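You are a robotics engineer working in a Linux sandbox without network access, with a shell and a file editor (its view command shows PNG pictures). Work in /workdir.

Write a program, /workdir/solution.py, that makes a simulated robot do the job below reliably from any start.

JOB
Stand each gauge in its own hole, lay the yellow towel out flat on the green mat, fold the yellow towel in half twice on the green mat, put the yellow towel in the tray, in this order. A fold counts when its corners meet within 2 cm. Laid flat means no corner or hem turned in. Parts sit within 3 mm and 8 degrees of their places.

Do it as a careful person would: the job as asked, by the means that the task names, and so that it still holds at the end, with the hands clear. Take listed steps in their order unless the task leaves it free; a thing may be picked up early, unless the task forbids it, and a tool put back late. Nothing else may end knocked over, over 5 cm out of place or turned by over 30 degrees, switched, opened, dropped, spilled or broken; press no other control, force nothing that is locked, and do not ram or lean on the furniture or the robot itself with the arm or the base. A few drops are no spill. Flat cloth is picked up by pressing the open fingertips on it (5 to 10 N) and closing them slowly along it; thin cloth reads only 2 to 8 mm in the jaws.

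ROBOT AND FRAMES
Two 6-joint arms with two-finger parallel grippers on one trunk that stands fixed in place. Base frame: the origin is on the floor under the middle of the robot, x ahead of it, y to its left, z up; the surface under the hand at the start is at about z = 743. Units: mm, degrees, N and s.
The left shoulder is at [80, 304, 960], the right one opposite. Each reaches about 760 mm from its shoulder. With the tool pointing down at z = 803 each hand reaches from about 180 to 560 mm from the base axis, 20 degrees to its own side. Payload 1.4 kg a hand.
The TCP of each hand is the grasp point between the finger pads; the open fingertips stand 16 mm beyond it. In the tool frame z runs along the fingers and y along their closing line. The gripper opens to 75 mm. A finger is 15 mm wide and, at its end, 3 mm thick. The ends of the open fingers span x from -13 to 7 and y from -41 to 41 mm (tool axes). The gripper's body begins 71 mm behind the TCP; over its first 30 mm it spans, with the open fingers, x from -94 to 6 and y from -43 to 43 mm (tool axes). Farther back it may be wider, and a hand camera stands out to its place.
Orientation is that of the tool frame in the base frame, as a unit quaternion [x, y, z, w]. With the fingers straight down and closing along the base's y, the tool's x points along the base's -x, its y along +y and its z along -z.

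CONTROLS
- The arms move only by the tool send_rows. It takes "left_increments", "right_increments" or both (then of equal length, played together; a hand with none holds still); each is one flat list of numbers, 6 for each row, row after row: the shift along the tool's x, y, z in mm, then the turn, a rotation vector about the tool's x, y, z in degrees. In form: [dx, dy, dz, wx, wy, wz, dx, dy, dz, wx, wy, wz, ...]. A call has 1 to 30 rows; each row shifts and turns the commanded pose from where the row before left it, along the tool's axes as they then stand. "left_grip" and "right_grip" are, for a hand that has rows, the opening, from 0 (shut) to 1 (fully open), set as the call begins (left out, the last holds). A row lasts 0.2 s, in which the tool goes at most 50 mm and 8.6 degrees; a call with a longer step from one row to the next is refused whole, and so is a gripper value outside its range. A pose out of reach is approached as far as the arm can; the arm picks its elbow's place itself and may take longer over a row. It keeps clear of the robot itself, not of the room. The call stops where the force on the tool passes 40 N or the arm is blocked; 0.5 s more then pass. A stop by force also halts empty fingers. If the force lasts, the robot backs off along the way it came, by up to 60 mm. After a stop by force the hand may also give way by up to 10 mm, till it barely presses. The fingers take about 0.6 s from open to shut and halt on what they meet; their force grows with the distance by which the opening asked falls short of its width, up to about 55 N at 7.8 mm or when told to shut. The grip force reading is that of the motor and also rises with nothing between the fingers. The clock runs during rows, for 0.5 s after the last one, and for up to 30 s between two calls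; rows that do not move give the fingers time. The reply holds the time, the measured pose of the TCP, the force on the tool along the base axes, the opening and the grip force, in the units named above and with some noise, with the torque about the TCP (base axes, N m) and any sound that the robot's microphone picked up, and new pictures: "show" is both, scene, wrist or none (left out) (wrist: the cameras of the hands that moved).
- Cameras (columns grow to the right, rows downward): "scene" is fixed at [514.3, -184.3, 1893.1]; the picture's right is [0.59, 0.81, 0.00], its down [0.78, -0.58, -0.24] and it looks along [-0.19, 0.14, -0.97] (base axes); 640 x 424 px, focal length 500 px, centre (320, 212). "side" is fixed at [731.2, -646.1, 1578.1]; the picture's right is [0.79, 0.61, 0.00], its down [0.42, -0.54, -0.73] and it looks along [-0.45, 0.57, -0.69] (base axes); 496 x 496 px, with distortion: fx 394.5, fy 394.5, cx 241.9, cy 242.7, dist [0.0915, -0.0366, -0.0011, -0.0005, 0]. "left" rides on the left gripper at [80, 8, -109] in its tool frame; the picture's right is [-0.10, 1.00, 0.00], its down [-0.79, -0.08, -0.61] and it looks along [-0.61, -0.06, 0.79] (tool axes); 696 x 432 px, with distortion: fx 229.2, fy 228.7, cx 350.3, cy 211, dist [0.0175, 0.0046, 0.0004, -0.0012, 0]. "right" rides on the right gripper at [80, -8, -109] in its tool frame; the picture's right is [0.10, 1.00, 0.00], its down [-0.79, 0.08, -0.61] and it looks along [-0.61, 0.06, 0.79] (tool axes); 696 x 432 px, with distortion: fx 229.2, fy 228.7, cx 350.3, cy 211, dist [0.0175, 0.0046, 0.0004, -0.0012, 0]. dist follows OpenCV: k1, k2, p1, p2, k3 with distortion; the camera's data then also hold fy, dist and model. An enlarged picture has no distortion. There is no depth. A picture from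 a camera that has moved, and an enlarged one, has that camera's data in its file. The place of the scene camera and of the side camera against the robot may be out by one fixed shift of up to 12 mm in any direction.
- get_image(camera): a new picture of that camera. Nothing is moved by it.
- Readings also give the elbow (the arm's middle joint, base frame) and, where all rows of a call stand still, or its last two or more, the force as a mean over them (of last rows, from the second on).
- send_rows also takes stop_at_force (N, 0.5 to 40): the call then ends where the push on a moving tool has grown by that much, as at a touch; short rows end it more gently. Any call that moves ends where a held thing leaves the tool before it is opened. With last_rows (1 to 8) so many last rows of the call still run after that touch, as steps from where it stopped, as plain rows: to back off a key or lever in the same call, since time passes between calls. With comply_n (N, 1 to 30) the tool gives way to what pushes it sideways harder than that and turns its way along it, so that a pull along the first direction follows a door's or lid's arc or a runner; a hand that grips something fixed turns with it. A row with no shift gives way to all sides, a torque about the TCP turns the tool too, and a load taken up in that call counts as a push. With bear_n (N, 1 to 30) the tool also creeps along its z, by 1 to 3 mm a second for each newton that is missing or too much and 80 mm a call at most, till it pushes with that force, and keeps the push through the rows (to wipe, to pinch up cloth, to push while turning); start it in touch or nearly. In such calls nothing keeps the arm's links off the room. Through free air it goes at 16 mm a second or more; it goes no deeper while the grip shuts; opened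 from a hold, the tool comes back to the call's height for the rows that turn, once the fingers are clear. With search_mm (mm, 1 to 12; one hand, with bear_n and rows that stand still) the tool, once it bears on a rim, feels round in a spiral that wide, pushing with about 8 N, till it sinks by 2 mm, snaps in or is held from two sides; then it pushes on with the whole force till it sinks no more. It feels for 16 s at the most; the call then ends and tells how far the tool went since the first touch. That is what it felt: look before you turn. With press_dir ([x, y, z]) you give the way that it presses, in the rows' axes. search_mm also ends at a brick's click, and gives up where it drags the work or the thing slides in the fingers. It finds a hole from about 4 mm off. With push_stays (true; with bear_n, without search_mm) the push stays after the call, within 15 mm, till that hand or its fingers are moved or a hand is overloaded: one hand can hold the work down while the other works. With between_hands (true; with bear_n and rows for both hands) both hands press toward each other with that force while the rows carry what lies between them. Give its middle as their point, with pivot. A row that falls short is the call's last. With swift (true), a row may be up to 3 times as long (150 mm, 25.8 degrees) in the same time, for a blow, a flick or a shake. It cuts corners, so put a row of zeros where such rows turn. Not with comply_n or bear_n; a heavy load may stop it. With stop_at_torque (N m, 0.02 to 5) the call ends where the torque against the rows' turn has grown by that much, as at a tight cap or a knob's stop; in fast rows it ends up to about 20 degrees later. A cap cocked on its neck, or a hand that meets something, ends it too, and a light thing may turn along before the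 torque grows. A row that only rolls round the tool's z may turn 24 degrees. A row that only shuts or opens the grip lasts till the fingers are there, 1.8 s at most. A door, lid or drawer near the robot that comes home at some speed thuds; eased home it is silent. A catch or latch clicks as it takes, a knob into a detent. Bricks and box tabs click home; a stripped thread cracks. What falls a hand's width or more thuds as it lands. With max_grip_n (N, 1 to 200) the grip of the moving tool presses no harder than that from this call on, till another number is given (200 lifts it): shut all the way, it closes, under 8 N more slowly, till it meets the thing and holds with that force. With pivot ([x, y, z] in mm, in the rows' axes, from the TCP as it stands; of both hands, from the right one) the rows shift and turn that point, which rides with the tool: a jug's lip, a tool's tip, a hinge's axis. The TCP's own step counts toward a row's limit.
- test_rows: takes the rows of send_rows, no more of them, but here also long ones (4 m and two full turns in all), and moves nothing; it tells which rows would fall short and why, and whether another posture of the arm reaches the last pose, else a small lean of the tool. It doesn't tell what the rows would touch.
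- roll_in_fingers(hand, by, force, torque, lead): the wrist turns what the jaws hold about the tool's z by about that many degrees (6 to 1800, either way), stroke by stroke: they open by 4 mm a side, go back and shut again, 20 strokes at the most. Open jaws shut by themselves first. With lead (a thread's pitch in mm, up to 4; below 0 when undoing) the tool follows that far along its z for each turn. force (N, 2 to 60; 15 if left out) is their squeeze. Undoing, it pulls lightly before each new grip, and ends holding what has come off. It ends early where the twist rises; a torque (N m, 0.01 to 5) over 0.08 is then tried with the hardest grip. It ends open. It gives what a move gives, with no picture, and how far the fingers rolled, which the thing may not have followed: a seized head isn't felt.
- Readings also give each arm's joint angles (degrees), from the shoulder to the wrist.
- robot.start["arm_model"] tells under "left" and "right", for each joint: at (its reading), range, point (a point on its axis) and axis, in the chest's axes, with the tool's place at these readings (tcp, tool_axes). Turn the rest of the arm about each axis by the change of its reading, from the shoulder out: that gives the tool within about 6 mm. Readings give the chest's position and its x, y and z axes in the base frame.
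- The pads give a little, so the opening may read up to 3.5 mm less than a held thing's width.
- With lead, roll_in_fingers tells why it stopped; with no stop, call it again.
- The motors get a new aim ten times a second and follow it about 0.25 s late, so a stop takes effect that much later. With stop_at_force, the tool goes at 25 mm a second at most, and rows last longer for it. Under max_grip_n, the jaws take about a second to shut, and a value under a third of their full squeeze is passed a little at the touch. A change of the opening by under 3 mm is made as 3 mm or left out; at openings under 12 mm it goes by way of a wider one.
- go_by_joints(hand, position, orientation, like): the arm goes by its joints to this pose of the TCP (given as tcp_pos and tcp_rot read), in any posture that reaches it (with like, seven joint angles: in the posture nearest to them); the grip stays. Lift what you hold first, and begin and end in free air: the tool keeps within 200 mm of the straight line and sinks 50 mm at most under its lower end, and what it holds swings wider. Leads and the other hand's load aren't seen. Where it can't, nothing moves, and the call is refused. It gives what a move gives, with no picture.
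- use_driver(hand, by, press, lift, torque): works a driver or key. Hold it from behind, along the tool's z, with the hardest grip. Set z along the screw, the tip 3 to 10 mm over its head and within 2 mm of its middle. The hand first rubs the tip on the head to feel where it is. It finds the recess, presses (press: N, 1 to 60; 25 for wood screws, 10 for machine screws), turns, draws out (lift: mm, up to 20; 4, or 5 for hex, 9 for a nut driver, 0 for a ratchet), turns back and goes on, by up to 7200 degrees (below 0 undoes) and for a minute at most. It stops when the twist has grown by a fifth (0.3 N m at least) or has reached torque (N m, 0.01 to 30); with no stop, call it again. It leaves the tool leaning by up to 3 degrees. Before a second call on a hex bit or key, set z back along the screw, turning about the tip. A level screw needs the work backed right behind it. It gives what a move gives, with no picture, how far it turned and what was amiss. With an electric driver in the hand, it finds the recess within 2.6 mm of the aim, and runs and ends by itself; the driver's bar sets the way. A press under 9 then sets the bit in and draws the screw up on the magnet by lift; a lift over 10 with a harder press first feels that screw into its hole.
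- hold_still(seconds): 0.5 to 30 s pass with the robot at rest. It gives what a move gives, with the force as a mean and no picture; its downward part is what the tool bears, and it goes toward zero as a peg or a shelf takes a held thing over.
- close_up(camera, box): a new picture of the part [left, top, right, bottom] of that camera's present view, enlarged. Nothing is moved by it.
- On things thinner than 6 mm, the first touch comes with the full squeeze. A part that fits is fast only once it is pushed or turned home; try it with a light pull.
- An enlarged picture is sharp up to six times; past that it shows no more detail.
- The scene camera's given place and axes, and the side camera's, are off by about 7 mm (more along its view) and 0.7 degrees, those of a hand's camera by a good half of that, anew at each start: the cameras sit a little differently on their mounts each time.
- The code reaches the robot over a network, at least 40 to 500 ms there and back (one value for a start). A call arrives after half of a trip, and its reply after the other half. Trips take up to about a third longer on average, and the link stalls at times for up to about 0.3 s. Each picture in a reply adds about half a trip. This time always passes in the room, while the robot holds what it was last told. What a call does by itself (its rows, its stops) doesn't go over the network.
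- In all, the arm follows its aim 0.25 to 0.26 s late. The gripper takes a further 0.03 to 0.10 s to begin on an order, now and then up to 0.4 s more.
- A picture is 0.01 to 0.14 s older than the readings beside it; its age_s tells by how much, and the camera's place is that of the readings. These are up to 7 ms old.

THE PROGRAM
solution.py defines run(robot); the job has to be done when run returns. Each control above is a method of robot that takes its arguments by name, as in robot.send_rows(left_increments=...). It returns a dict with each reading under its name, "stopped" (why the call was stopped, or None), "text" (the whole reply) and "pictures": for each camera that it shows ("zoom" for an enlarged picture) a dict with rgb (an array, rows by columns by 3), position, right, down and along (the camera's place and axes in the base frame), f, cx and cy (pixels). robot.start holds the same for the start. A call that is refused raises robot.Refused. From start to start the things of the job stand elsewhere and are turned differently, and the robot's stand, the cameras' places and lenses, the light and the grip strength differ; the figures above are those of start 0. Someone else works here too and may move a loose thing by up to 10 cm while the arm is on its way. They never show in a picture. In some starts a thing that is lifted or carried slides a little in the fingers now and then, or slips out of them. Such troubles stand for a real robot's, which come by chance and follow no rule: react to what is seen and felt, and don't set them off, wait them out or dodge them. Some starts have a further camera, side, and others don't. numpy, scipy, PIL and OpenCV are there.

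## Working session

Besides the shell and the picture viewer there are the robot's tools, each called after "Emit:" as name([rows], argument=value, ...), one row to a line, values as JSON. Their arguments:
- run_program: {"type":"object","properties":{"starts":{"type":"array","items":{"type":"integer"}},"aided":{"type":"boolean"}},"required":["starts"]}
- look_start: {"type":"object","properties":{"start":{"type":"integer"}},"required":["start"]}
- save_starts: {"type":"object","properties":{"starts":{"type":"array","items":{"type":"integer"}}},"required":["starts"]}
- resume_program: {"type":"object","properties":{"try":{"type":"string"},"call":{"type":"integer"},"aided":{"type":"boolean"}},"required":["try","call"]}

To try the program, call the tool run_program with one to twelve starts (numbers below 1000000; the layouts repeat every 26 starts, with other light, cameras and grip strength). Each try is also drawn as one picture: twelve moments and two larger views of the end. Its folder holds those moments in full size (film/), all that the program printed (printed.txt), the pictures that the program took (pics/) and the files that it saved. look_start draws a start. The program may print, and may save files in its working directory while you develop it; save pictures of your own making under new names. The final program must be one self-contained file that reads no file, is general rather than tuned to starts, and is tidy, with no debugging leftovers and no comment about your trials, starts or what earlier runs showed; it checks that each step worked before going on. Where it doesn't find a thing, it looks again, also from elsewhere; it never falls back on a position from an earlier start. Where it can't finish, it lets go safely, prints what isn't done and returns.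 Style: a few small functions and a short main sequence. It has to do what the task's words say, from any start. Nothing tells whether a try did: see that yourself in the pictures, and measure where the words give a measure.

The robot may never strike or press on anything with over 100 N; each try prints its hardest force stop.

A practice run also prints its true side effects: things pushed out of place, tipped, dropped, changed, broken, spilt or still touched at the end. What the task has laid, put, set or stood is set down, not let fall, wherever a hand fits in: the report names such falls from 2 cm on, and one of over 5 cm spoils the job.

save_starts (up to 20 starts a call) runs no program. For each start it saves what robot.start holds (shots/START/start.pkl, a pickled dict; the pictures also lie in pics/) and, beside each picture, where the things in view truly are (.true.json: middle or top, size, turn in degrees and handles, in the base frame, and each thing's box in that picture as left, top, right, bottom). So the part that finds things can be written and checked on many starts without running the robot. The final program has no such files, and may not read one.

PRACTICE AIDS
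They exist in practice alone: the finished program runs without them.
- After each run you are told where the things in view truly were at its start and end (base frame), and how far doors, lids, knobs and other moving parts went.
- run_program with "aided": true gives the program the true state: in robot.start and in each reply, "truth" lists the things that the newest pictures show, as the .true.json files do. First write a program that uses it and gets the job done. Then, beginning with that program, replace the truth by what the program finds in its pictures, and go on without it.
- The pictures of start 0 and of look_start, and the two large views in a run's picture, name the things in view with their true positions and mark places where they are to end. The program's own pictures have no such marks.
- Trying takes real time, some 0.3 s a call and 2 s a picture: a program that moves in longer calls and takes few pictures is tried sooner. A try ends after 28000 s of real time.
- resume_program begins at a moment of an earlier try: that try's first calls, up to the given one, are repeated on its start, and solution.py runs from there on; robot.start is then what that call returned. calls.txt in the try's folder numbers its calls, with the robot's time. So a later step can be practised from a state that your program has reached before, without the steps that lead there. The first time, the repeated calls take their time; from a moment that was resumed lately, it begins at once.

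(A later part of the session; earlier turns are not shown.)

```bash
cd /workdir; cat src/h_hold.py
```

```text
# ---------------------------------------------------------------- handling cloth

TIP = np.array([3.0, 0.0, 16.0])
OPENING, BEYOND_HEM, SQUEEZE = 44.0, 6.0, 20.0  # of a pinch: the jaws' opening, the outer finger's place, the force


def tip(arm):
    return apply(arm.pose, TIP)


def tip_pose(p, yaw, tilt, roll=0.0):
    return tool(p, yaw, tilt) @ frame(R=rot(x=roll)) @ frame(-TIP)


def holding(arm, p, yaw, least=0):
    """The pose with the fingertips at p and the least tilt that the arm takes with ease."""
    return max((tip_pose(p, yaw, tilt) for tilt in range(least, 95, 5)), key=lambda T: min(arm.margin(T), 7))


def limbs(arm, T):
    """Balls that cover the hand and the forearm at this pose."""
    q, wrist = arm.joints(T), apply(T, WRIST_IN_TOOL)
    elbow = arm.base + np.r_[(SHOULDER_OUT + UPPER_ARM * toward(q[1])[1]) * toward(q[0]), UPPER_ARM * toward(q[1])[0]]
    joint = apply(frame(wrist, rot(z=q[0]) @ rot(y=q[1] + q[2] + q[3] - 180)), WRIST_DROP * UP)
    forearm = [np.r_[joint + t * (elbow - joint), 78] for t in np.linspace(0, 1, 6)]
    return np.vstack([np.c_[apply(T, HAND[:, :3]), HAND[:, 3]], forearm])


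def apart(poses):
    """The least gap between the two arms."""
    a, b = [limbs(arm, T) for arm, T in poses.items()]
    return (dist(a[:, None, :3], b[:, :3]) - a[:, None, 3] - b[:, 3]).min()


def obstacles(rig):
    """The robot's beam, the block with its gauges, and the tray's walls."""
    walls = [(rig.tray @ flat(*(side * axis * TRAY_HALF), 0), (1 - axis) * TRAY_HALF, 4, TRAY_RIM)
             for axis in np.eye(2) for side in (1, -1)]
    return walls + [BEAM[:2] + (12, 892), (rig.block, BLOCK_HALF, 0, BLOCK_TOP + GAUGE_HEIGHT - HOLE_DEPTH)]


def carried(T, way, ahead, up, lean=0.0):
    """The pose with the fingertips moved on that way and up, and the hand leaning ahead of them."""
    p = apply(T, TIP)
    return frame(p + level(ahead * way, up), rot(*level(lean * normal(way), 0))) @ frame(-p) @ T


def reach_pose(rig, arm, p, yaw, roll=0.0, then=(), least=0):
    """The pose, with its worth, in which the fingertips best get to p on the mat and are then carried on."""
    def option(tilt):
        T = tip_pose(level(p, MAT_Z), yaw, tilt, roll)
        poses = [T, shifted(T, 40 * UP)] + [carried(T, *step) for step in then]
        worth = min(arm.margin(*poses) - 2, 6)
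        return (worth if worth < -6 else min(worth, *(3 * clearance(U, things) - 18 for U in poses))) - tilt / 10, T

    things = obstacles(rig)
    return max(map(option, range(least, 60, 5)), key=first)


def hover(rig, towel, poses, opening):
    """Brings the open fingertips close over the cloth, and makes sure that it is still there."""
    rig.swing({arm: above(arm, T, T[2, 3] + 85) for arm, T in poses.items()}, rest=1,
              grips=dict.fromkeys(poses, opening))
    rig.move({arm: [shifted(T, 20 * UP)] for arm, T in poses.items()}, 100, rest=1)
    if towel is not None and towel.has_moved(rig):
        raise Failed("the towel is no longer where it was seen")


def press(rig, poses, force):
    """Sets the fingertips on the mat, or on the cloth that lies there."""
    rig.move({arm: [shifted(T, 8 * UP)] for arm, T in poses.items()}, 40, rest=1)
    for load, depth in ((0.5, 0), (force / 2, 1), (force, 2)):
        for arm in poses:
            arm.load = -load
        rig.move({arm: [shifted(T, -depth * UP)] for arm, T in poses.items()}, 15, pressing=True, rest=0)


def has_cloth(arm):
    return 0.5 < arm.width < 30


def pinch(rig, towel, poses, opening=OPENING):
    """Presses the open fingertips on the cloth and gathers it into the jaws."""
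    hover(rig, towel, poses, opening)
    press(rig, poses, 7.0)
    touched = {arm: tip(arm)[:2] for arm in poses}  #D
    rig.grip(dict.fromkeys(poses, 0), 8, max_grip_n=SQUEEZE)
    for arm in poses:
        arm.load = 0.0
        OUT(' pinch', arm.name, arm.width, touched[arm] - apply(poses[arm], TIP)[:2], tip(arm) - apply(poses[arm], TIP), 'tilt', int(np.degrees(np.arccos(-poses[arm][2, 2]))))  #D
    if not all(map(has_cloth, poses)):
        raise Failed("the fingers missed the towel")


def lift(rig, arms, by, speed=120):
    for arm in arms:
        arm.load = 0.0
    rig.move({arm: [above(arm, arm.pose, arm.at[2] + by)] for arm in arms}, speed, rest=0)


def release(rig, arms):
    rig.grip(dict.fromkeys(arms, 40), 2)
    lift(rig, arms, 70)


def put_down(rig):
    """After any trouble: lowers onto the mat whatever cloth is still held, and takes the hands off it."""
    for arm in rig.arms:
        arm.load = 0.0
    holders = [arm for arm in rig.arms if has_cloth(arm) and tip(arm)[2] > MAT_Z + 50]
    low = [arm for arm in rig.arms if arm not in holders and tip(arm)[2] < MAT_Z + 70]
    if low:
        release(rig, low)
    if len(holders) == 1:
        rig.swing({arm: parked(arm) for arm in rig.arms if arm not in holders})
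        trail_by_one(rig, holders[0])
    elif holders:
        lay_by_two(rig, 1)


def slide(rig, towel, a, b):
    """Presses a fingertip on the cloth at a and slides it to b."""
    options = [(worth - dist(a, arm.base[:2]) / 50, arm, T) for arm in rig.arms for turn in (0, 45, -45, 90, -90)
               for worth, T in [reach_pose(rig, arm, a, arm.bearing(a) + turn, then=[(b - a, 1, 0)])]]
    _, arm, T = max(options, key=first)
    rig.swing({other: parked(other) for other in rig.arms if other is not arm}, rest=0)
    hover(rig, towel, {arm: T}, 0)
    press(rig, {arm: T}, 4.0)
    goal, lag = shifted(T, level(tip(arm)[:2] + b - 2 * a, -2)), level(min(dist(a, b), 12) * unit(b - a), 0)
    for _ in range(3):
        rig.move({arm: [shifted(goal, lag)]}, 60, pressing=True)
        left = (apply(goal, TIP) - tip(arm))[:2]
        if left @ unit(b - a) < 3:
            break
        lag = lag + level(left, 0)
    OUT(' slide', arm.name, b - a, left)  #D
    lift(rig, [arm], 50)


# ---------------------------------------------------------------- laying the towel out

def room_across(rig, half, gap=25):
    """The y nearest to the robot's middle at which cloth of this half width lies on the mat, clear of the block."""
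    left = min(rig.mat[1] + MAT_HALF, apply(rig.block, rectangle(BLOCK_HALF, 0))[:, 1].min())
    least = rig.mat[1] - MAT_HALF + half
    return max(min(max(0, least + 22), left - half - gap), least)


def pinch_poses(rig, arm, hem, inward):
    """Poses for a pinch at the hem, the outer finger a little lower and beyond it; each with its worth."""
    p, options = hem + (OPENING / 2 - BEYOND_HEM) * inward, []
    for way, turn, least in product((1, -1), (0, 15, -15, 30, -30), (0, 30)):
        worth, T = reach_pose(rig, arm, p, heading(inward) + 90 * way + turn, 3.0 * way, least=least)
        options.append((worth - abs(turn) / 12, T, way))
    return [option for option in options if option[0] > -6]


def pair_worth(towel, a, b):
    """How well the towel is likely to hang open from two corners: best from the ends of a long hem that lie clean."""
    def near(length, to):
        return np.exp(-((length - to) / 40) ** 2)

    span, (length, bend) = dist(a.at, b.at), min(towel.edge(a, b), towel.edge(b, a))
    plain, clean, spread = np.clip((45 - bend) / 20, 0, 1), np.clip([a.worth, b.worth], -3, 2), towel.open > 0.92
    long = max(0.75 * near(span, LONG - 20), plain * near(length, LONG - 15)) * (7.5 if spread or clean.min() > -1 else 5.5)
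    short = plain * near(length, SHORT - 10) * (-3 if spread else 6.5)
    return clean.sum() + long + short + span / 300 - 5 * (span > LONG + 25)


def both_at(rig, x, y, z, span, turn):
    least = 25 * (turn > 0 and span < 290)
    return {arm: holding(arm, (x, y + arm.side * span / 2, z), -turn * arm.side, least) for arm in rig.arms}


def both_along(rig, points):
    poses = [both_at(rig, *point) for point in points]
    return {arm: [pose[arm] for pose in poses] for arm in rig.arms}


def lifted(rig, span, way):
    """Where the hands hold the towel up for stretching: x, y, z, their distance, and how far they are turned in."""
    return 400, room_across(rig, LONG / 2) / 2, 1000, max(span - 10, 200), 40 if way > 0 else 10


def passes(start, end):
    """Whether the arms keep clear of each other when they swing from these poses to those."""
    joints = {arm: (arm.joints(start[arm]), arm.joints(end[arm])) for arm in start}
    return all(apart({arm: arm.true_pose(a + t * (b - a), arm.errors) for arm, (a, b) in joints.items()}) > 20
               for t in np.linspace(0, 1, 8))


def plan_pair(rig, towel, corners, poses):
    """The best two corners to take: the hands' poses, and the way to trail the towel (1 is away from the robot)."""
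    options = []
    for a, b in permutations(corners, 2):
        worth, way = pair_worth(towel, a, b), -1 if cross(b.at - a.at, towel.middle - a.at) > 0 else 1
        up = both_at(rig, *lifted(rig, dist(a.at, b.at) - 50, way))
        for (ease, A, left_way), (also, B, right_way) in product(poses[rig.left, a], poses[rig.right, b]):
            ease, also = ease - 2 * (left_way < 0), also - 2 * (right_way > 0)
            options.append((worth + min(ease, also) / 4 + (ease + also) / 16, {rig.left: A, rig.right: B}, way, up))
    for worth, both, way, up in sorted(options, key=first, reverse=True)[:1500]:
        if worth > -2 and apart(both) > 20 and passes(both, up):
            OUT('PAIR', worth, [TRUE_CORNER(T) for T in both.values()], way, 'corners', [(TRUE_CORNER(frame(level(c.at, 0))), round(float(c.worth), 1)) for c in corners])  #D
            return both, way
    return None, 1


def stretch(rig, way):
    """Lifts the towel and draws the hands apart till it holds them back. Gives their distance then."""
    x, y, z, span, turn = lifted(rig, dist(tip(rig.left), tip(rig.right)), way)
    rig.swing(both_at(rig, x, y, z, span, turn), degrees=6, pressing=True)
    for span in np.arange(min(span + 20, 460), 480, 25):
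        rig.move(both_along(rig, [(x, y, z, span, turn)]), 80, pressing=True, rest=1)
        reached = dist(tip(rig.left), tip(rig.right))
        if span - reached > 14:
            break
    return max(reached - 4, 195)


def lay_points(rig, span, way):
    """The course of two hands that lay the hanging towel down, trailing it over the mat."""
    hang = np.interp(span, (230, 310, 370, 410), (LONG, SHORT, SHORT, 230)) - 27
    near = max(rig.mat[0] - MAT_HALF + 15, 285) if hang < 300 else max(rig.mat[0] - MAT_HALF - 10, 255)
    start, end = (near - 25, near + hang) if way > 0 else (near + hang + 55, near + 27)
    y = room_across(rig, span / 2 + 25, 25 if hang < 300 else 95)
    OUT(' LAY', span, hang, way, y)  #D
    return [(start, y, MAT_Z + hang + 35, span, 45 * (way > 0))] + [
        (start + t * (end - start), y, MAT_Z + max((1 - 1.08 * t) * hang + 15, 14), span, 45 * way * max(way, t))
        for t in np.linspace(0.1, 1, 10)]


def lay_by_two(rig, way):
    """Stretches the towel between the hands and lays it down."""
    points = lay_points(rig, stretch(rig, way), way)
    rig.swing(both_at(rig, *points[0]), degrees=6, pressing=True)
    rig.move(both_along(rig, points[1:]), 130, pressing=True)
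    OUT(' laid', [tip(a) for a in rig.arms], [a.width for a in rig.arms])  #D
    release(rig, rig.arms)


def trail_by_one(rig, arm):
    """Lets the towel hang from one hand and lays it down across the mat."""
    x, y = max(rig.mat[0] - MAT_HALF + 130, 380), room_across(rig, 215)
    route = [(x, y - arm.side * (170 - 370 * t), 1180 - min(t * 450, 420)) for t in np.linspace(0, 1, 10)]
    route = [holding(arm, p, arm.bearing(p)) for p in route]
    rig.swing({arm: route[0]}, degrees=6)
    rig.move({arm: route[1:]}, 150)
    release(rig, [arm])


def plan_one(rig, towel, poses):
    """The best pose for one hand to take a corner, or else any part of the outline."""
    options = [(min(corner.worth, 2) + ease / 4, arm, T) for (arm, corner), some in poses.items() for ease, T, _ in some]
    options = options or [(ease, arm, T) for arm in rig.arms for p in towel.rim[::100]
                          for ease, T, _ in pinch_poses(rig, arm, p, unit(towel.middle - p))]
    if not options:
        raise Failed("the towel is out of reach")
    OUT('ONE', [TRUE_CORNER(max(options, key=first)[2])])  #D
    return dict([max(options, key=first)[1:]])


class Spreader:
    """Works the towel toward lying flat, and keeps from making the same try over and over."""

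    def __init__(self, folded=False):
        self.folded, self.lays, self.smoothed, self.doubted, self.chance = folded, 0, 0, [], np.random.default_rng()

    def is_flat(self, rig, towel):
        sheet, slack = Sheet(towel, (SHORT, LONG)), 6 * (self.smoothed > 0) + self.lays / 4
        return towel.open > 0.96 and in_place(rig, sheet) and max(sheet.short.max(), 2 - sheet.off.min()) < 10 + slack

    def work(self, rig, towel):
        sheet = Sheet(towel, (SHORT, LONG))
        if towel.open > 0.92 and in_place(rig, sheet) and -25 < sheet.off.min() and sheet.blunt.max() < 32 and self.smoothed < 2:
            self.smoothed += 1
            smooth(rig, towel)
        else:
            self.lays, self.smoothed = self.lays + 1, 0
            self.lay_anew(rig, towel)

    def lay_anew(self, rig, towel):
        """Lays the towel down anew: by two corners if such show, else by one."""
        for corner in towel.corners:
            corner.worth = min(corner.worth, 2.5) - sum(doubt for doubt, p in self.doubted if dist(corner.at, p) < 40)
            corner.worth += self.chance.normal(0, np.clip((self.lays - 4) / 4, 0, 1.5))
        corners = sorted(towel.corners, key=lambda corner: -corner.worth)[:7]
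        poses = {(arm, corner): pinch_poses(rig, arm, corner.at, corner.inward) for arm in rig.arms for corner in corners}
        both, way = (None, 1) if self.folded else plan_pair(rig, towel, corners, poses)
        both = both or plan_one(rig, towel, poses)
        self.doubted += [(1.5, apply(T, TIP)[:2]) for T in both.values()]
        pinch(rig, towel, both)
        lift(rig, both, 45, 80)
        self.folded, self.doubted = False, []
        if len(both) == 1:
            return trail_by_one(rig, *both)
        lay_by_two(rig, way)
        self.doubted = [(1.0, tip(arm)[:2]) for arm in rig.arms]


def on_mat(rig, points):
    return np.abs(apply(inv(flat(*rig.mat)), level(points, 0))[:, :2]).max() < MAT_HALF + 3


def in_place(rig, sheet):
    """Whether the towel lies on the mat with its long hems across, within reach for folding."""
    return on_mat(rig, sheet.corners) and abs(sheet.yaw) < 20 and 370 < sheet.middle[0] < 510


def smooth(rig, towel):
    """Unrolls the corners that are tucked under, and draws out those that fall short."""
    sheet = Sheet(towel, (SHORT, LONG))
    for k in np.flatnonzero(sheet.blunt > 9):
        start = sheet.tips[k] - 45 * sheet.outward[k]
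        slide(rig, towel, start, start - (15 + 2 * sheet.blunt[k]) * sheet.outward[k])
        towel = None
    if towel is None:
        towel = see_towel(rig)
        sheet = Sheet(towel, (SHORT, LONG))
        SHEET(sheet)  #D
    for k in np.flatnonzero((sheet.short > 9) & (sheet.short < 90)):
        slide(rig, towel, sheet.tips[k] - 22 * sheet.outward[k], sheet.corners[k] - 20 * sheet.outward[k])
        towel = None


# ---------------------------------------------------------------- folding, and the tray

LEAN = 25.0  # degrees by which a hand that trails cloth leans ahead of its fingertips


def drape(hang, end, drag):
    """The course of the fingertips, as (ahead, up, lean), that lowers hanging cloth and trails it flat behind them."""
    start = end - hang - drag
    course = (start, hang + 50), (start, hang + 25), (start + 18, hang - 3), (start + drag + 18, hang - 20), (end, 11)
    return [(ahead, up, LEAN) for ahead, up in course]


def stroke_off(rig, arms, way, by):
    """Opens the jaws and strokes the edge that they held down."""
    rig.grip(dict.fromkeys(arms, 24), 2)
    rig.move({arm: [carried(arm.pose, way, by, 0, -LEAN / 2), carried(arm.pose, way, by + 5, 60, -LEAN / 2)]
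              for arm in arms}, 60, rest=0)


def fold(rig, towel, spots, way, opening, end):
    """Lifts the towel by its centre line, so that the halves hang together, and lays them down with the fold ahead."""
    half = max(towel.width(p, way) for p in spots.values()) / 2
    course = [(0, 15, 0), (0, half + 10, LEAN)] + drape(half - opening / 2, end, 45)
    poses = {}
    for arm, p in spots.items():
        worth, poses[arm] = max((reach_pose(rig, arm, p, heading(way) + turn, then=[(way, *step) for step in course[1:]])
                                 for turn in (90, -90)), key=first)
        OUT('FOLD', arm.name, worth, heading(-poses[arm][:, 0]))  #D
    pinch(rig, towel, poses, opening)
    TRUTH(rig, 'pinched'); OUT(' tips', [tip(a) for a in poses]); KEEP('mid', rig.look('scene', level(towel.rim, CLOTH_Z), 10))  #D
    for a in poses: KEEP('mid', rig.look(a.name))  #D
    taut = {arm: 2 * unit(level(p - towel.middle, 0)) * (len(spots) > 1) for arm, p in spots.items()}
    routes = {arm: [carried(shifted(T, taut[arm]), way, *step) for step in course] for arm, T in poses.items()}
    rig.move({arm: route[:3] for arm, route in routes.items()}, 80, rest=4)
    TRUTH(rig, 'hanging'); OUT(' tips', [tip(a) for a in poses], [a.width for a in poses])  #D
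    rig.move({arm: route[3:] for arm, route in routes.items()}, 70)
    TRUTH(rig, 'laid')  #D
    stroke_off(rig, poses, way, opening / 2 + 20)


def centre_between(towel, p, way):
    return p + (towel.reach(p, way) - towel.reach(p, -way)) / 2 * way


def fold_first(rig, towel):
    """Folds long hem on long hem, with a hand at each short one."""
    sheet = Sheet(towel, (SHORT, LONG))
    ends = {arm: arm.side * sheet.axes[1] for arm in rig.arms}
    spots = {arm: sheet.middle + (towel.reach(sheet.middle, out) - 18) * out for arm, out in ends.items()}
    fold(rig, towel, spots, -sheet.axes[0], OPENING, sheet.middle[0] - 345)


def fold_second(rig, towel):
    """Folds end on end, so that the fold comes to lie toward the tray."""
    sheet = Sheet(towel, (SHORT / 2, LONG))
    fold(rig, towel, {rig.right: sheet.middle}, -sheet.axes[1], 60, sheet.middle[1] + 140)


def is_folded(towel, size):
    """Whether the outline is that of the folded towel, with no layer standing out farther than its corners may."""
    sheet, half = Sheet(towel, size), np.divide(size, 2)
    over = [[towel.width(sheet.middle + side * (half[1 - k] - 22) * sheet.axes[1 - k], sheet.axes[k]) - size[k]
             for side in (-1, 1)] for k in (0, 1)]
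    SHEET(sheet); OUT('FOLDED', size, np.array(over).ravel(), MEET())  #D
    return np.abs(over).max() < 30


def put_in_tray(rig, towel):
    """Takes the folded towel by its last fold, lets it hang and lays it lengthwise into the tray."""
    arm, sheet, hang = rig.right, Sheet(towel, (SHORT / 2, LONG / 2)), LONG / 2 - 27
    inward = sheet.axes[1]
    p = sheet.middle - (towel.reach(sheet.middle, -inward) - 12) * inward
    _, T = reach_pose(rig, arm, p, heading(inward) - 90, -3.0)
    see_tray(rig)
    pinch(rig, towel, {arm: T})
    course = (0, 15, 0), (-30, 80, LEAN / 2), (-0.7 * hang, hang, LEAN), (-hang, hang + 60, LEAN)
    rig.move({arm: [carried(T, -inward, *step) for step in course]}, 100)
    TRUTH(rig, 'hanging'); OUT(' tips', tip(arm), arm.width)  #D
    for _ in range(3):
        tray = rig.tray
        way, yaw = -tray[:2, 0], heading(tray[:, 0]) - 90
        routes = [[carried(tip_pose(level(tray[:2, 3], TRAY_FLOOR + 2), yaw, tilt), way, *step)
                   for step in drape(hang, hang - 93, 18)] for tilt in range(0, 30, 5)]
        route = max(routes, key=lambda route: min(arm.margin(*route), 4))
        rig.swing({arm: route[0]}, degrees=4, rest=3)
        OUT('TRAY', arm.margin(*route), arm.width)  #D
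        if dist(see_tray(rig)[:2, 3], tray[:2, 3]) < 10:
            break
    TRUTH(rig, 'over'); side_look(rig, tray[:2, 3], 200)  #D
    rig.move({arm: route[1:]}, 70)
    TRUTH(rig, 'laid')  #D
    stroke_off(rig, [arm], way, 20)


def is_in_tray(rig, towel):
    inside = apply(inv(see_tray(rig)), level(towel.rim, 0))[:, :2]
    OUT('END', inside.min(0), inside.max(0))  #D
    return (np.abs(inside) < TRAY_HALF + 5).all() and is_folded(towel, (LONG / 2, SHORT / 2))


def lay_fold_and_stow(rig, done):
    """Does the towel's steps in their order, and goes back to laying it flat when one of them has not held."""
    spreader, steps = Spreader(), (fold_first, fold_second, put_in_tray)
    checks = (lambda towel: spreader.is_flat(rig, towel), lambda towel: is_folded(towel, (SHORT / 2, LONG)),
              lambda towel: is_folded(towel, (SHORT / 2, LONG / 2)), lambda towel: is_in_tray(rig, towel))
    stage = 0
    for _ in range(TOWEL_ROUNDS):
        try:
            towel = see_towel(rig)
            if towel.open > 0.9: SHEET(Sheet(towel, (SHORT, LONG)))  #D
            if not checks[stage](towel):
                stage, spreader = 0, Spreader(folded=True) if stage else spreader
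                done[1:] = []
                spreader.work(rig, towel)
                continue
            done[1 + stage:] = [JOB[1 + stage]]
            OUT('DONE', done[-1])  #D
            if stage == len(steps):
                return
            steps[stage](rig, towel)
            stage += 1
        except Failed as trouble:
            OUT('TROUBLE', str(trouble)[:80])  #D
            put_down(rig)
    raise Failed("the towel would not take its shape")


JOB = ("stand the gauges", "FLAT", "fold 1", "fold 2", "tray")
```

```bash
cd /workdir; cat src/a_core.py
```

```text
from itertools import permutations, product

import cv2
import numpy as np
from scipy import ndimage
from scipy.optimize import least_squares, linear_sum_assignment
from scipy.spatial.transform import Rotation

TABLE_Z, MAT_Z, MAT_HALF = 740.0, 743.0, 260.0
UP = np.array([0.0, 0.0, 1.0])


class Failed(Exception):
    """A step could not be done."""


# ---------------------------------------------------------------- geometry

def rot(x=0.0, y=0.0, z=0.0):
    return cv2.Rodrigues(np.radians([x, y, z]).astype(float))[0]


def rotvec(R):
    """Rotation vector in degrees, exact for tiny turns too."""
    v = np.array([R[2, 1] - R[1, 2], R[0, 2] - R[2, 0], R[1, 0] - R[0, 1]]) / 2
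    if np.trace(R) > 2.99:
        return np.degrees(v * (1 + v @ v / 6))
    return np.degrees(cv2.Rodrigues(R)[0].ravel())


def frame(p=(0, 0, 0), R=None):
    T = np.eye(4)
    T[:3, 3] = p
    T[:3, :3] = np.eye(3) if R is None else R
    return T


def twist(x):
    return frame(x[:3], rot(*x[3:6]))


def flat(x, y, yaw, z=0.0):
    return frame((x, y, z), rot(z=yaw))


def inv(T):
    return frame(-T[:3, :3].T @ T[:3, 3], T[:3, :3].T)


def apply(T, points):
    return np.asarray(points, float) @ T[:3, :3].T + T[:3, 3]


def shifted(T, by):
    return frame(T[:3, 3] + by, T[:3, :3])


def blend(A, B, t):
    turn = rot(*(t * rotvec(A[:3, :3].T @ B[:3, :3])))
    return frame(A[:3, 3] + t * (B[:3, 3] - A[:3, 3]), A[:3, :3] @ turn)


def unit(v):
    return v / (np.linalg.norm(v, axis=-1, keepdims=True) + 1e-12)


def dist(a, b):
    return np.linalg.norm(np.subtract(a, b), axis=-1)


def heading(v):
    return np.degrees(np.arctan2(v[1], v[0]))


def toward(angle):
    return np.array([np.cos(np.radians(angle)), np.sin(np.radians(angle))])


def wrap(angle):
    return (angle + 180) % 360 - 180


def tool(p, yaw=0.0, tilt=0.0):
    """Tool pose with level jaws, the fingers leaning by tilt from straight down toward yaw."""
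    return frame(p, rot(z=yaw) @ rot(y=-tilt) @ np.diag([-1.0, 1.0, -1.0]))


# ---------------------------------------------------------------- cameras

class View:
    """A picture with the pose of its camera."""

    def __init__(self, pic):
        self.rgb = pic["rgb"]
        u, _, vt = np.linalg.svd(np.array([pic["right"], pic["down"], pic["along"]]).T)
        self.pose = self.read = frame(pic["position"], u @ vt)
        self.f = pic["f"]
        self.K = np.array([[self.f, 0, pic["cx"]], [0, pic.get("fy", self.f), pic["cy"]], [0, 0, 1.0]])
        self.dist = np.array(pic.get("dist", np.zeros(5)), float)

    @property
    def eye(self):
        return self.pose[:3, 3]

    def pixels(self, points, pose=None):
        p = apply(inv(self.pose if pose is None else pose), points)
        x, y = p[..., 0] / np.maximum(p[..., 2], 1), p[..., 1] / np.maximum(p[..., 2], 1)
        k1, k2, p1, p2, k3 = self.dist
        r = np.minimum(x * x + y * y, 6.0)
        g = 1 + r * (k1 + r * (k2 + r * k3))
        u, v = x * g + 2 * p1 * x * y + p2 * (r + 2 * x * x), y * g + p1 * (r + 2 * y * y) + 2 * p2 * x * y
        return np.stack([self.f * u + self.K[0, 2] - 0.5, self.K[1, 1] * v + self.K[1, 2] - 0.5], -1)

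    def rays(self, pixels):
        """Unit rays in the camera's own axes."""
        n = cv2.undistortPoints(np.asarray(pixels, float).reshape(-1, 1, 2) + 0.5, self.K, self.dist).reshape(-1, 2)
        return unit(np.c_[n, np.ones(len(n))])

    def on_level(self, pixels, z):
        d = self.rays(pixels) @ self.pose[:3, :3].T
        return self.eye + d * ((z - self.eye[2]) / np.minimum(d[:, 2], -1e-3))[:, None]

    def shows(self, pixels, margin=0):
        size = np.array(self.rgb.shape[1::-1])
        return ((pixels >= margin) & (pixels <= size - 1 - margin)).all(-1)

    def from_above(self, image, centre, half, z, step):
        """The image laid onto a level plane: columns along x, rows along y."""
        g = np.arange(-half, half, step)
        x, y = np.meshgrid(g + centre[0], g + centre[1])
        m = self.pixels(np.dstack([x, y, np.full_like(x, z)])).astype(np.float32)
        return cv2.remap(image, m[..., 0], m[..., 1], cv2.INTER_LINEAR)


def sample(image, pixels):
    return ndimage.map_coordinates(image, [pixels[..., 1], pixels[..., 0]], order=1, mode="nearest")


class Colours:
    """Masks of the things' colours in a picture."""

    def __init__(self, rgb, blur=0.8):
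        r, g, b = cv2.GaussianBlur(rgb.astype(np.float32), (0, 0), blur).transpose(2, 0, 1)
        self.light = (r + g + b) / 3
        total = r + g + b + 15
        self.greenness, self.warmth = (g - (r + b) / 2) / total, (r - b) / total
        self.redness, self.yellowness = (r - g) / total, (g - b) / total
        self.green = (self.greenness > 0.04) & (self.redness < -0.04)
        self.red = (self.redness > 0.22) & (self.yellowness < 0.08)
        self.yellow = (self.yellowness > 0.15) & (self.redness > 0)
        self.oak = (self.warmth > 0.06) & (self.yellowness > 0.015) & (self.redness > 0) & ~self.red & ~self.yellow


def blobs(mask, least):
    """The connected parts of a mask, the largest first."""
    _, labels, stats, _ = cv2.connectedComponentsWithStats(mask.astype(np.uint8))
    order = 1 + np.argsort(-stats[1:, cv2.CC_STAT_AREA])
    return [labels == i for i in order if stats[i, cv2.CC_STAT_AREA] >= least]


def outline(mask):
    contours, _ = cv2.findContours(mask.astype(np.uint8), cv2.RETR_EXTERNAL, cv2.CHAIN_APPROX_NONE)
    return max(contours, key=cv2.contourArea)[:, 0].astype(float)


def find_edges(field, pixels, normals, reach):
    """Where the field falls most steeply along each normal: the pixels, and by how much it falls."""
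    s = np.arange(-reach - 1, reach + 1.01, 0.25)
    values = sample(field, pixels[:, None] + s[:, None] * normals[:, None])
    fall = values[:, :-8] - values[:, 8:]
    near = np.abs(np.arange(fall.shape[1]) - fall.argmax(1)[:, None]) < 7
    weight = np.clip(fall - 0.6 * fall.max(1, keepdims=True), 0, None) * near
    return pixels + normals * (weight @ s[4:-4] / (weight.sum(1) + 1e-9))[:, None], fall.max(1)


# ---------------------------------------------------------------- arms

SHOULDER_OUT, UPPER_ARM, FOREARM, WRIST_DROP, ELBOW_STRAIGHT = 20.0, 264.0, 252.3, 74.0, 13.76
WRIST_IN_TOOL = np.array([-44.0, 0.0, -166.3])
JOINT_LOW = np.array([-140.0, -80.0, 29.0, -86.0, -86.0, -116.0])
JOINT_HIGH = np.array([140.0, 115.0, 170.0, 86.0, 86.0, 116.0])
PLAY = np.array([0.165, 0, 0, 0, 0, 0])  # degrees by which a joint trails its motor
SOFTNESS = np.array([0.72, 0.72, 0.72, 5.7, 5.7, 5.7])  # degrees for each N m
BEAM = (flat(50, 0, 0), (112, 432), 0, 885)
# Balls (x, y, z, radius) in the tool frame that cover the fingers, the gripper's body, the wrist and the camera.
HAND = np.array([(x, side * y, z, r) for side in (1, -1) for x, y, z, r in (
    (3, 14, 12, 5), (-9, 14, 12, 5), (-5, 16, -5, 11), (-10, 20, -35, 16), (-15, 30, -75, 22), (-65, 25, -90, 30))]
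    + [(-44, 0, -130, 40), (-44, 0, -166, 45), (30, 4, -109, 10), (55, 6, -109, 8), (80, 8, -109, 17)], float)


def clearance(T, things, balls=HAND):
    """The least gap between the hand and the things, each an upright rounded box: (place, half size, radius, top)."""
    centres, gaps = apply(T, balls[:, :3]), []
    for place, half, radius, top in things:
        out = np.linalg.norm(np.maximum(np.abs(apply(inv(place), centres)[:, :2]) - half, 0), axis=1) - radius
        gaps.append(np.hypot(np.maximum(out, 0), np.maximum(centres[:, 2] - top, 0)))
    return (np.array(gaps) - balls[:, 3]).min()


class Arm:
    """Kinematics of one arm. Its errors: six joint offsets, a shift of its base, and the seat of its camera."""

    def __init__(self, name, start):
        self.name = name
        self.side = 1 if name == "left" else -1
        points = np.add(start["arm_model"][name]["point"], start["chest position"])
        self.base = np.r_[points[0, :2], points[1, 2]]
        self.errors, self.command, self.held, self.load, self.sag = np.zeros(15), None, None, 0.0, np.zeros(6)
        self.usual, self.lately, self.run, self.q = np.zeros((2, 6)), np.zeros((2, 6)), np.zeros(6), np.zeros(6)
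        self.read(start)
        self.mount = inv(self.forward(self.motors)) @ View(start["pictures"][name]).read

    def read(self, reply):
        turn = Rotation.from_quat(reply[self.name + "_tcp_rot"]).as_matrix()
        self.follow(frame(reply[self.name + "_tcp_pos"], turn))
        self.width, self.angles = reply[self.name + "_width"], list(reply[self.name + "_joint angles"])

    def follow(self, T):
        """Takes in the tool's pose as the motors tell it."""
        self.motors = self.solve(T)
        self.q = np.clip(self.q, self.motors - PLAY, self.motors + PLAY)

    def forward(self, q):
        a, b, c = np.radians([q[1], q[1] + q[2] - ELBOW_STRAIGHT, q[1] + q[2] + q[3] - 180])
        out = SHOULDER_OUT + UPPER_ARM * np.sin(a) + FOREARM * np.sin(b) - WRIST_DROP * np.sin(c)
        up = UPPER_ARM * np.cos(a) + FOREARM * np.cos(b) - WRIST_DROP * np.cos(c)
        R = rot(z=q[0]) @ rot(y=np.degrees(c)) @ rot(x=q[4]) @ rot(z=q[5]) @ np.diag([-1.0, 1.0, -1.0])
        return frame(self.base + np.r_[out * toward(q[0]), up] - R @ WRIST_IN_TOOL, R)

    def solve(self, T):
        wrist = apply(T, WRIST_IN_TOOL) - self.base
        M = rot(z=-heading(wrist)) @ T[:3, :3] @ np.diag([-1.0, 1.0, -1.0])
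        pitch = np.arctan2(M[0, 2], M[2, 2])
        out = np.hypot(*wrist[:2]) - SHOULDER_OUT + WRIST_DROP * np.sin(pitch)
        up = wrist[2] + WRIST_DROP * np.cos(pitch)
        cosine = (out ** 2 + up ** 2 - UPPER_ARM ** 2 - FOREARM ** 2) / (2 * UPPER_ARM * FOREARM)
        bend = np.arccos(np.clip(cosine, -1, 1))
        lift = np.arctan2(out, up) - np.arctan2(FOREARM * np.sin(bend), UPPER_ARM + FOREARM * np.cos(bend))
        q = np.degrees([0, lift, bend, pitch - lift - bend, -np.arcsin(np.clip(M[1, 2], -1, 1)),
                        np.arctan2(M[1, 0], M[1, 1])])
        return q + [heading(wrist), 0, ELBOW_STRAIGHT - 100 * max(cosine - 1, 0), 180 - ELBOW_STRAIGHT, 0, 0]

    def true_pose(self, q, errors):
        return shifted(self.forward(q + errors[:6]), errors[6:9])

    def true_camera(self, q, errors):
        return self.true_pose(q, errors) @ self.mount @ twist(errors[9:])

    @property
    def pose(self):
        return self.true_pose(self.q, self.errors)

    @property
    def at(self):
        return self.pose[:3, 3]

    def joints(self, T):
        return self.solve(shifted(T, -self.errors[6:9])) - self.errors[:6]

    def margin(self, *poses):
        """Degrees left to the nearest joint limit."""
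        q = np.array([self.joints(T) for T in poses])
        return min((q - JOINT_LOW).min(), (JOINT_HIGH - q).min())

    def upright(self, p, yaw, least=0):
        """The pose at p with the least tilt that the arm takes with ease."""
        poses = [tool(p, yaw, tilt) for tilt in range(least, 95, 5)]
        return max(poses, key=lambda T: min(self.margin(T), 4))

    def bearing(self, p):
        return heading(np.subtract(p[:2], self.base[:2]))

    def lead(self, q, way):
        """Degrees by which each joint's aim has to lie ahead of it to move it that way (1 or -1)."""
        out = dist(apply(self.forward(q), WRIST_IN_TOOL)[:2], self.base[:2]) / 500
        friction = np.array([0.42, 0.1 + 1.8 * out, 0.95, 1.25, 1.15, 0.8])
        return way * (friction + PLAY) - [0, 0.25, 0.2, 0.15, 0, 0] + np.where(way > 0, *(self.usual + self.lately))

    def aims(self, path):
        """Joint aims that make the joints follow the path in spite of their friction and the load."""
        aims, last, lead = [self.command], self.q, np.clip(self.command - self.sag - self.q, -4, 4)
        for q in np.clip(path, JOINT_LOW, JOINT_HIGH):
            way, share = np.where(q > last, 1, -1), np.minimum(np.abs(q - last) / 0.1, 1)
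            self.lately = self.lately * np.exp(-np.abs(q - last) / 3)
            self.run = np.where(way * self.run > 0, self.run, self.run * (1 - share)) + q - last
            lead = lead + share * (self.lead(q, way) - lead)
            levers = np.degrees([self.forward(q + turn)[2, 3] - self.forward(q)[2, 3] for turn in np.eye(6)]) / 1000
            self.sag = SOFTNESS * levers * self.load
            aims.append(q + lead + self.sag)
            last = q
        self.command, self.q = aims[-1], last - self.run
        return aims

    def learn(self, before):
        """After a free move, the joints that moved show how much lead they take."""
        way = np.where(self.run > 0, 1, -1)
        more = np.clip(self.command - self.sag - self.q - self.lead(self.q, way), -0.8, 0.8)
        sure = ((np.abs(self.q - before) > 0.15) | (more * way > 0)) & (np.abs(self.run) > 0.1)
        sure = np.array([way > 0, way < 0]) & sure
        self.lately = self.lately + sure * more
        lasting = 0.15 * sure * self.lately
        self.usual, self.lately = self.usual + lasting, self.lately - lasting


def steps_between(A, B, mm, degrees):
    return max(dist(A[:3, 3], B[:3, 3]) / mm, np.linalg.norm(rotvec(A[:3, :3].T @ B[:3, :3])) / degrees)


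def eased(path):
    """The path from its second point on, slowing down at the end."""
    return path[1:-1] + [path[-1] + share * (path[-2] - path[-1]) for share in (0.4, 0.1, 0)]


def row(A, B):
    step = inv(A) @ B
    return [float(v) for v in np.r_[step[:3, 3], rotvec(step[:3, :3])]]


class Rig:
    """The robot: two arms, their cameras and the fixed cameras."""

    def __init__(self, robot):
        self.robot = robot
        self.left, self.right = self.arms = [Arm(name, robot.start) for name in ("left", "right")]
        self.plain = {name: View(pic) for name, pic in robot.start["pictures"].items()}
        self.fixed = {name: view.read for name, view in self.plain.items() if name in ("scene", "side")}
        self.mat, self.tray, self.block = None, None, None

    def call(self, control, **arguments):
        reply = getattr(self.robot, control)(**arguments)
        for arm in self.arms:
            arm.read(reply)
        return reply

    def camera(self, name):
        arm = self.left if name == "left" else self.right
        return self.fixed[name] if name in self.fixed else arm.true_camera(arm.q, arm.errors)

    def look(self, camera, around=None, margin=8):
        """A picture; with points given, enlarged to the part that shows them."""
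        if around is None:
            view = View(self.robot.get_image(camera=camera)["pictures"][camera])
        else:
            pixels = self.plain[camera].pixels(around, self.camera(camera))
            size = np.array(self.plain[camera].rgb.shape[1::-1])
            middle = np.clip((pixels.min(0) + pixels.max(0)) / 2, 0, size)
            half = np.maximum((pixels.max(0) - pixels.min(0)) / 2 + margin, size / 12)
            box = np.r_[np.maximum(middle - half, 0), np.minimum(middle + half, size)]
            view = View(self.robot.close_up(camera=camera, box=[int(v) for v in box])["pictures"]["zoom"])
        for arm in self.arms:
            if arm.name == camera:
                arm.follow(view.read @ inv(arm.mount))
                view.q = arm.q
        view.pose = self.camera(camera)
        return view

    def take_command(self, arm):
        """Aims the arm at where it stands, so that the pose which the rows start from is known."""
        T, arm.command = arm.forward(arm.q + arm.sag), arm.q + arm.sag
        try:
            self.call("go_by_joints", hand=arm.name, position=T[:3, 3].tolist(), like=arm.angles,
                      orientation=Rotation.from_matrix(T[:3, :3]).as_quat().tolist())
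        except self.robot.Refused as e:
            DEBUG('refused', e)

    def play(self, paths, grips=None, rest=2, pressing=False, **options):
        """Runs joint paths of equal length, one point a row."""
        for arm in paths:
            if arm.command is None:
                self.take_command(arm)
        if rest:
            paths = {arm: eased([arm.q] + path) for arm, path in paths.items()}
        before = {arm: arm.q for arm in paths}
        aims = {arm: arm.aims(path) for arm, path in paths.items()}
        rows = {arm: [] for arm in paths}
        for k in range(len(next(iter(paths.values())))):
            ends = {arm: (arm.forward(q[k]), arm.forward(q[k + 1])) for arm, q in aims.items()}
            n = 1 + int(max(steps_between(A, B, 49, 8.4) for A, B in ends.values()))
            for arm, (A, B) in ends.items():
                rows[arm] += [row(blend(A, B, i / n), blend(A, B, (i + 1) / n)) for i in range(n)]
        for arm in paths:
            rows[arm] += [[0.0] * 6] * rest
        for arm, width in (grips or {}).items():
            options[arm.name + "_grip"] = float(np.clip(width / 75, 0, 1))
        for k in range(0, len(next(iter(rows.values()))), 30):
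            part = {arm.name + "_increments": sum(r[k:k + 30], []) for arm, r in rows.items()}
            stopped = self.call("send_rows", **part, **options)["stopped"]
            if stopped:
                for arm in paths:
                    arm.command = None
                raise Failed(stopped)
        for arm, path in paths.items():
            DEBUG_MOVE(arm, paths[arm], rest, pressing)
        off = {arm: np.abs(arm.q - np.clip(path[-1], JOINT_LOW, JOINT_HIGH)).max() for arm, path in paths.items()}
        if max(off.values()) > 15:
            DEBUG('held back', off.values())
            for arm in paths:
                arm.command = None
            raise Failed("an arm was held back")
        for arm in paths if rest and not pressing else ():
            if off[arm] < 2.5:
                arm.learn(before[arm])
            else:
                OUT('astray', arm.name, paths[arm][-1], arm.q - paths[arm][-1])
                arm.command = None

    def move(self, routes, speed=200.0, wiggle=0.0, **options):
        """Takes each hand straight from pose to pose of its route, all in step, swaying sideways by wiggle mm."""
        paths, last = {arm: [] for arm in routes}, {arm: arm.pose for arm in routes}
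        for k in range(len(next(iter(routes.values())))):
            n = 1 + int(max(steps_between(last[arm], r[k], speed / 5, speed / 28) for arm, r in routes.items()))
            for arm, route in routes.items():
                paths[arm] += [arm.joints(blend(last[arm], route[k], (i + 1) / n)) for i in range(n)]
                last[arm] = route[k]
        for arm, path in paths.items():
            for k, q in enumerate(path[:-1]):
                q[0] += (-1) ** (k // 2) * np.degrees(wiggle / dist(arm.at[:2], arm.base[:2]))
        self.play(paths, **options)

    def swing(self, goals, degrees=7.0, **options):
        """Takes the hands to their goals by turning each joint evenly, without dipping or nearing the robot's beam."""
        turns = {arm: arm.joints(T) - arm.q for arm, T in goals.items()}
        shares = np.linspace(0, 1, 2 + int(np.abs(list(turns.values())).max() / degrees))[1:]
        paths = {arm: [] for arm in goals}
        for arm, goal in goals.items():
            gap = min(30, clearance(arm.pose, [BEAM]), clearance(goal, [BEAM]))
            for t in shares:
                T = arm.true_pose(arm.q + t * turns[arm], arm.errors)
                dip = (1 - t) * arm.at[2] + t * goal[2, 3] - T[2, 3]
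                lifts = [shifted(T, (max(dip, 0) + lift) * UP) for lift in range(0, 100, 10)]
                paths[arm].append(arm.joints(next((T for T in lifts if clearance(T, [BEAM]) > gap - 1), lifts[-1])))
        self.play(paths, **options)

    def settle(self, goals, within=1.5, tries=3):
        """Takes out what is left of the hands' errors after a move."""
        for _ in range(tries):
            off = {arm: [T] for arm, T in goals.items() if steps_between(arm.pose, T, within, within * 0.7) > 1}
            if off:
                self.move(off, 60, rest=1)

    def grip(self, widths, rows=4, **options):
        """Sets the jaws while the hands stand still."""
        still = {arm.name + "_increments": [0.0] * 6 * rows for arm in widths}
        grips = {arm.name + "_grip": float(np.clip(w / 75, 0, 1)) for arm, w in widths.items() if w is not None}
        reply = self.call("send_rows", **still, **grips, **options)
        for arm in widths if reply["stopped"] else ():
            arm.command, arm.load, arm.sag = None, 0.0, np.zeros(6)
        return reply
```

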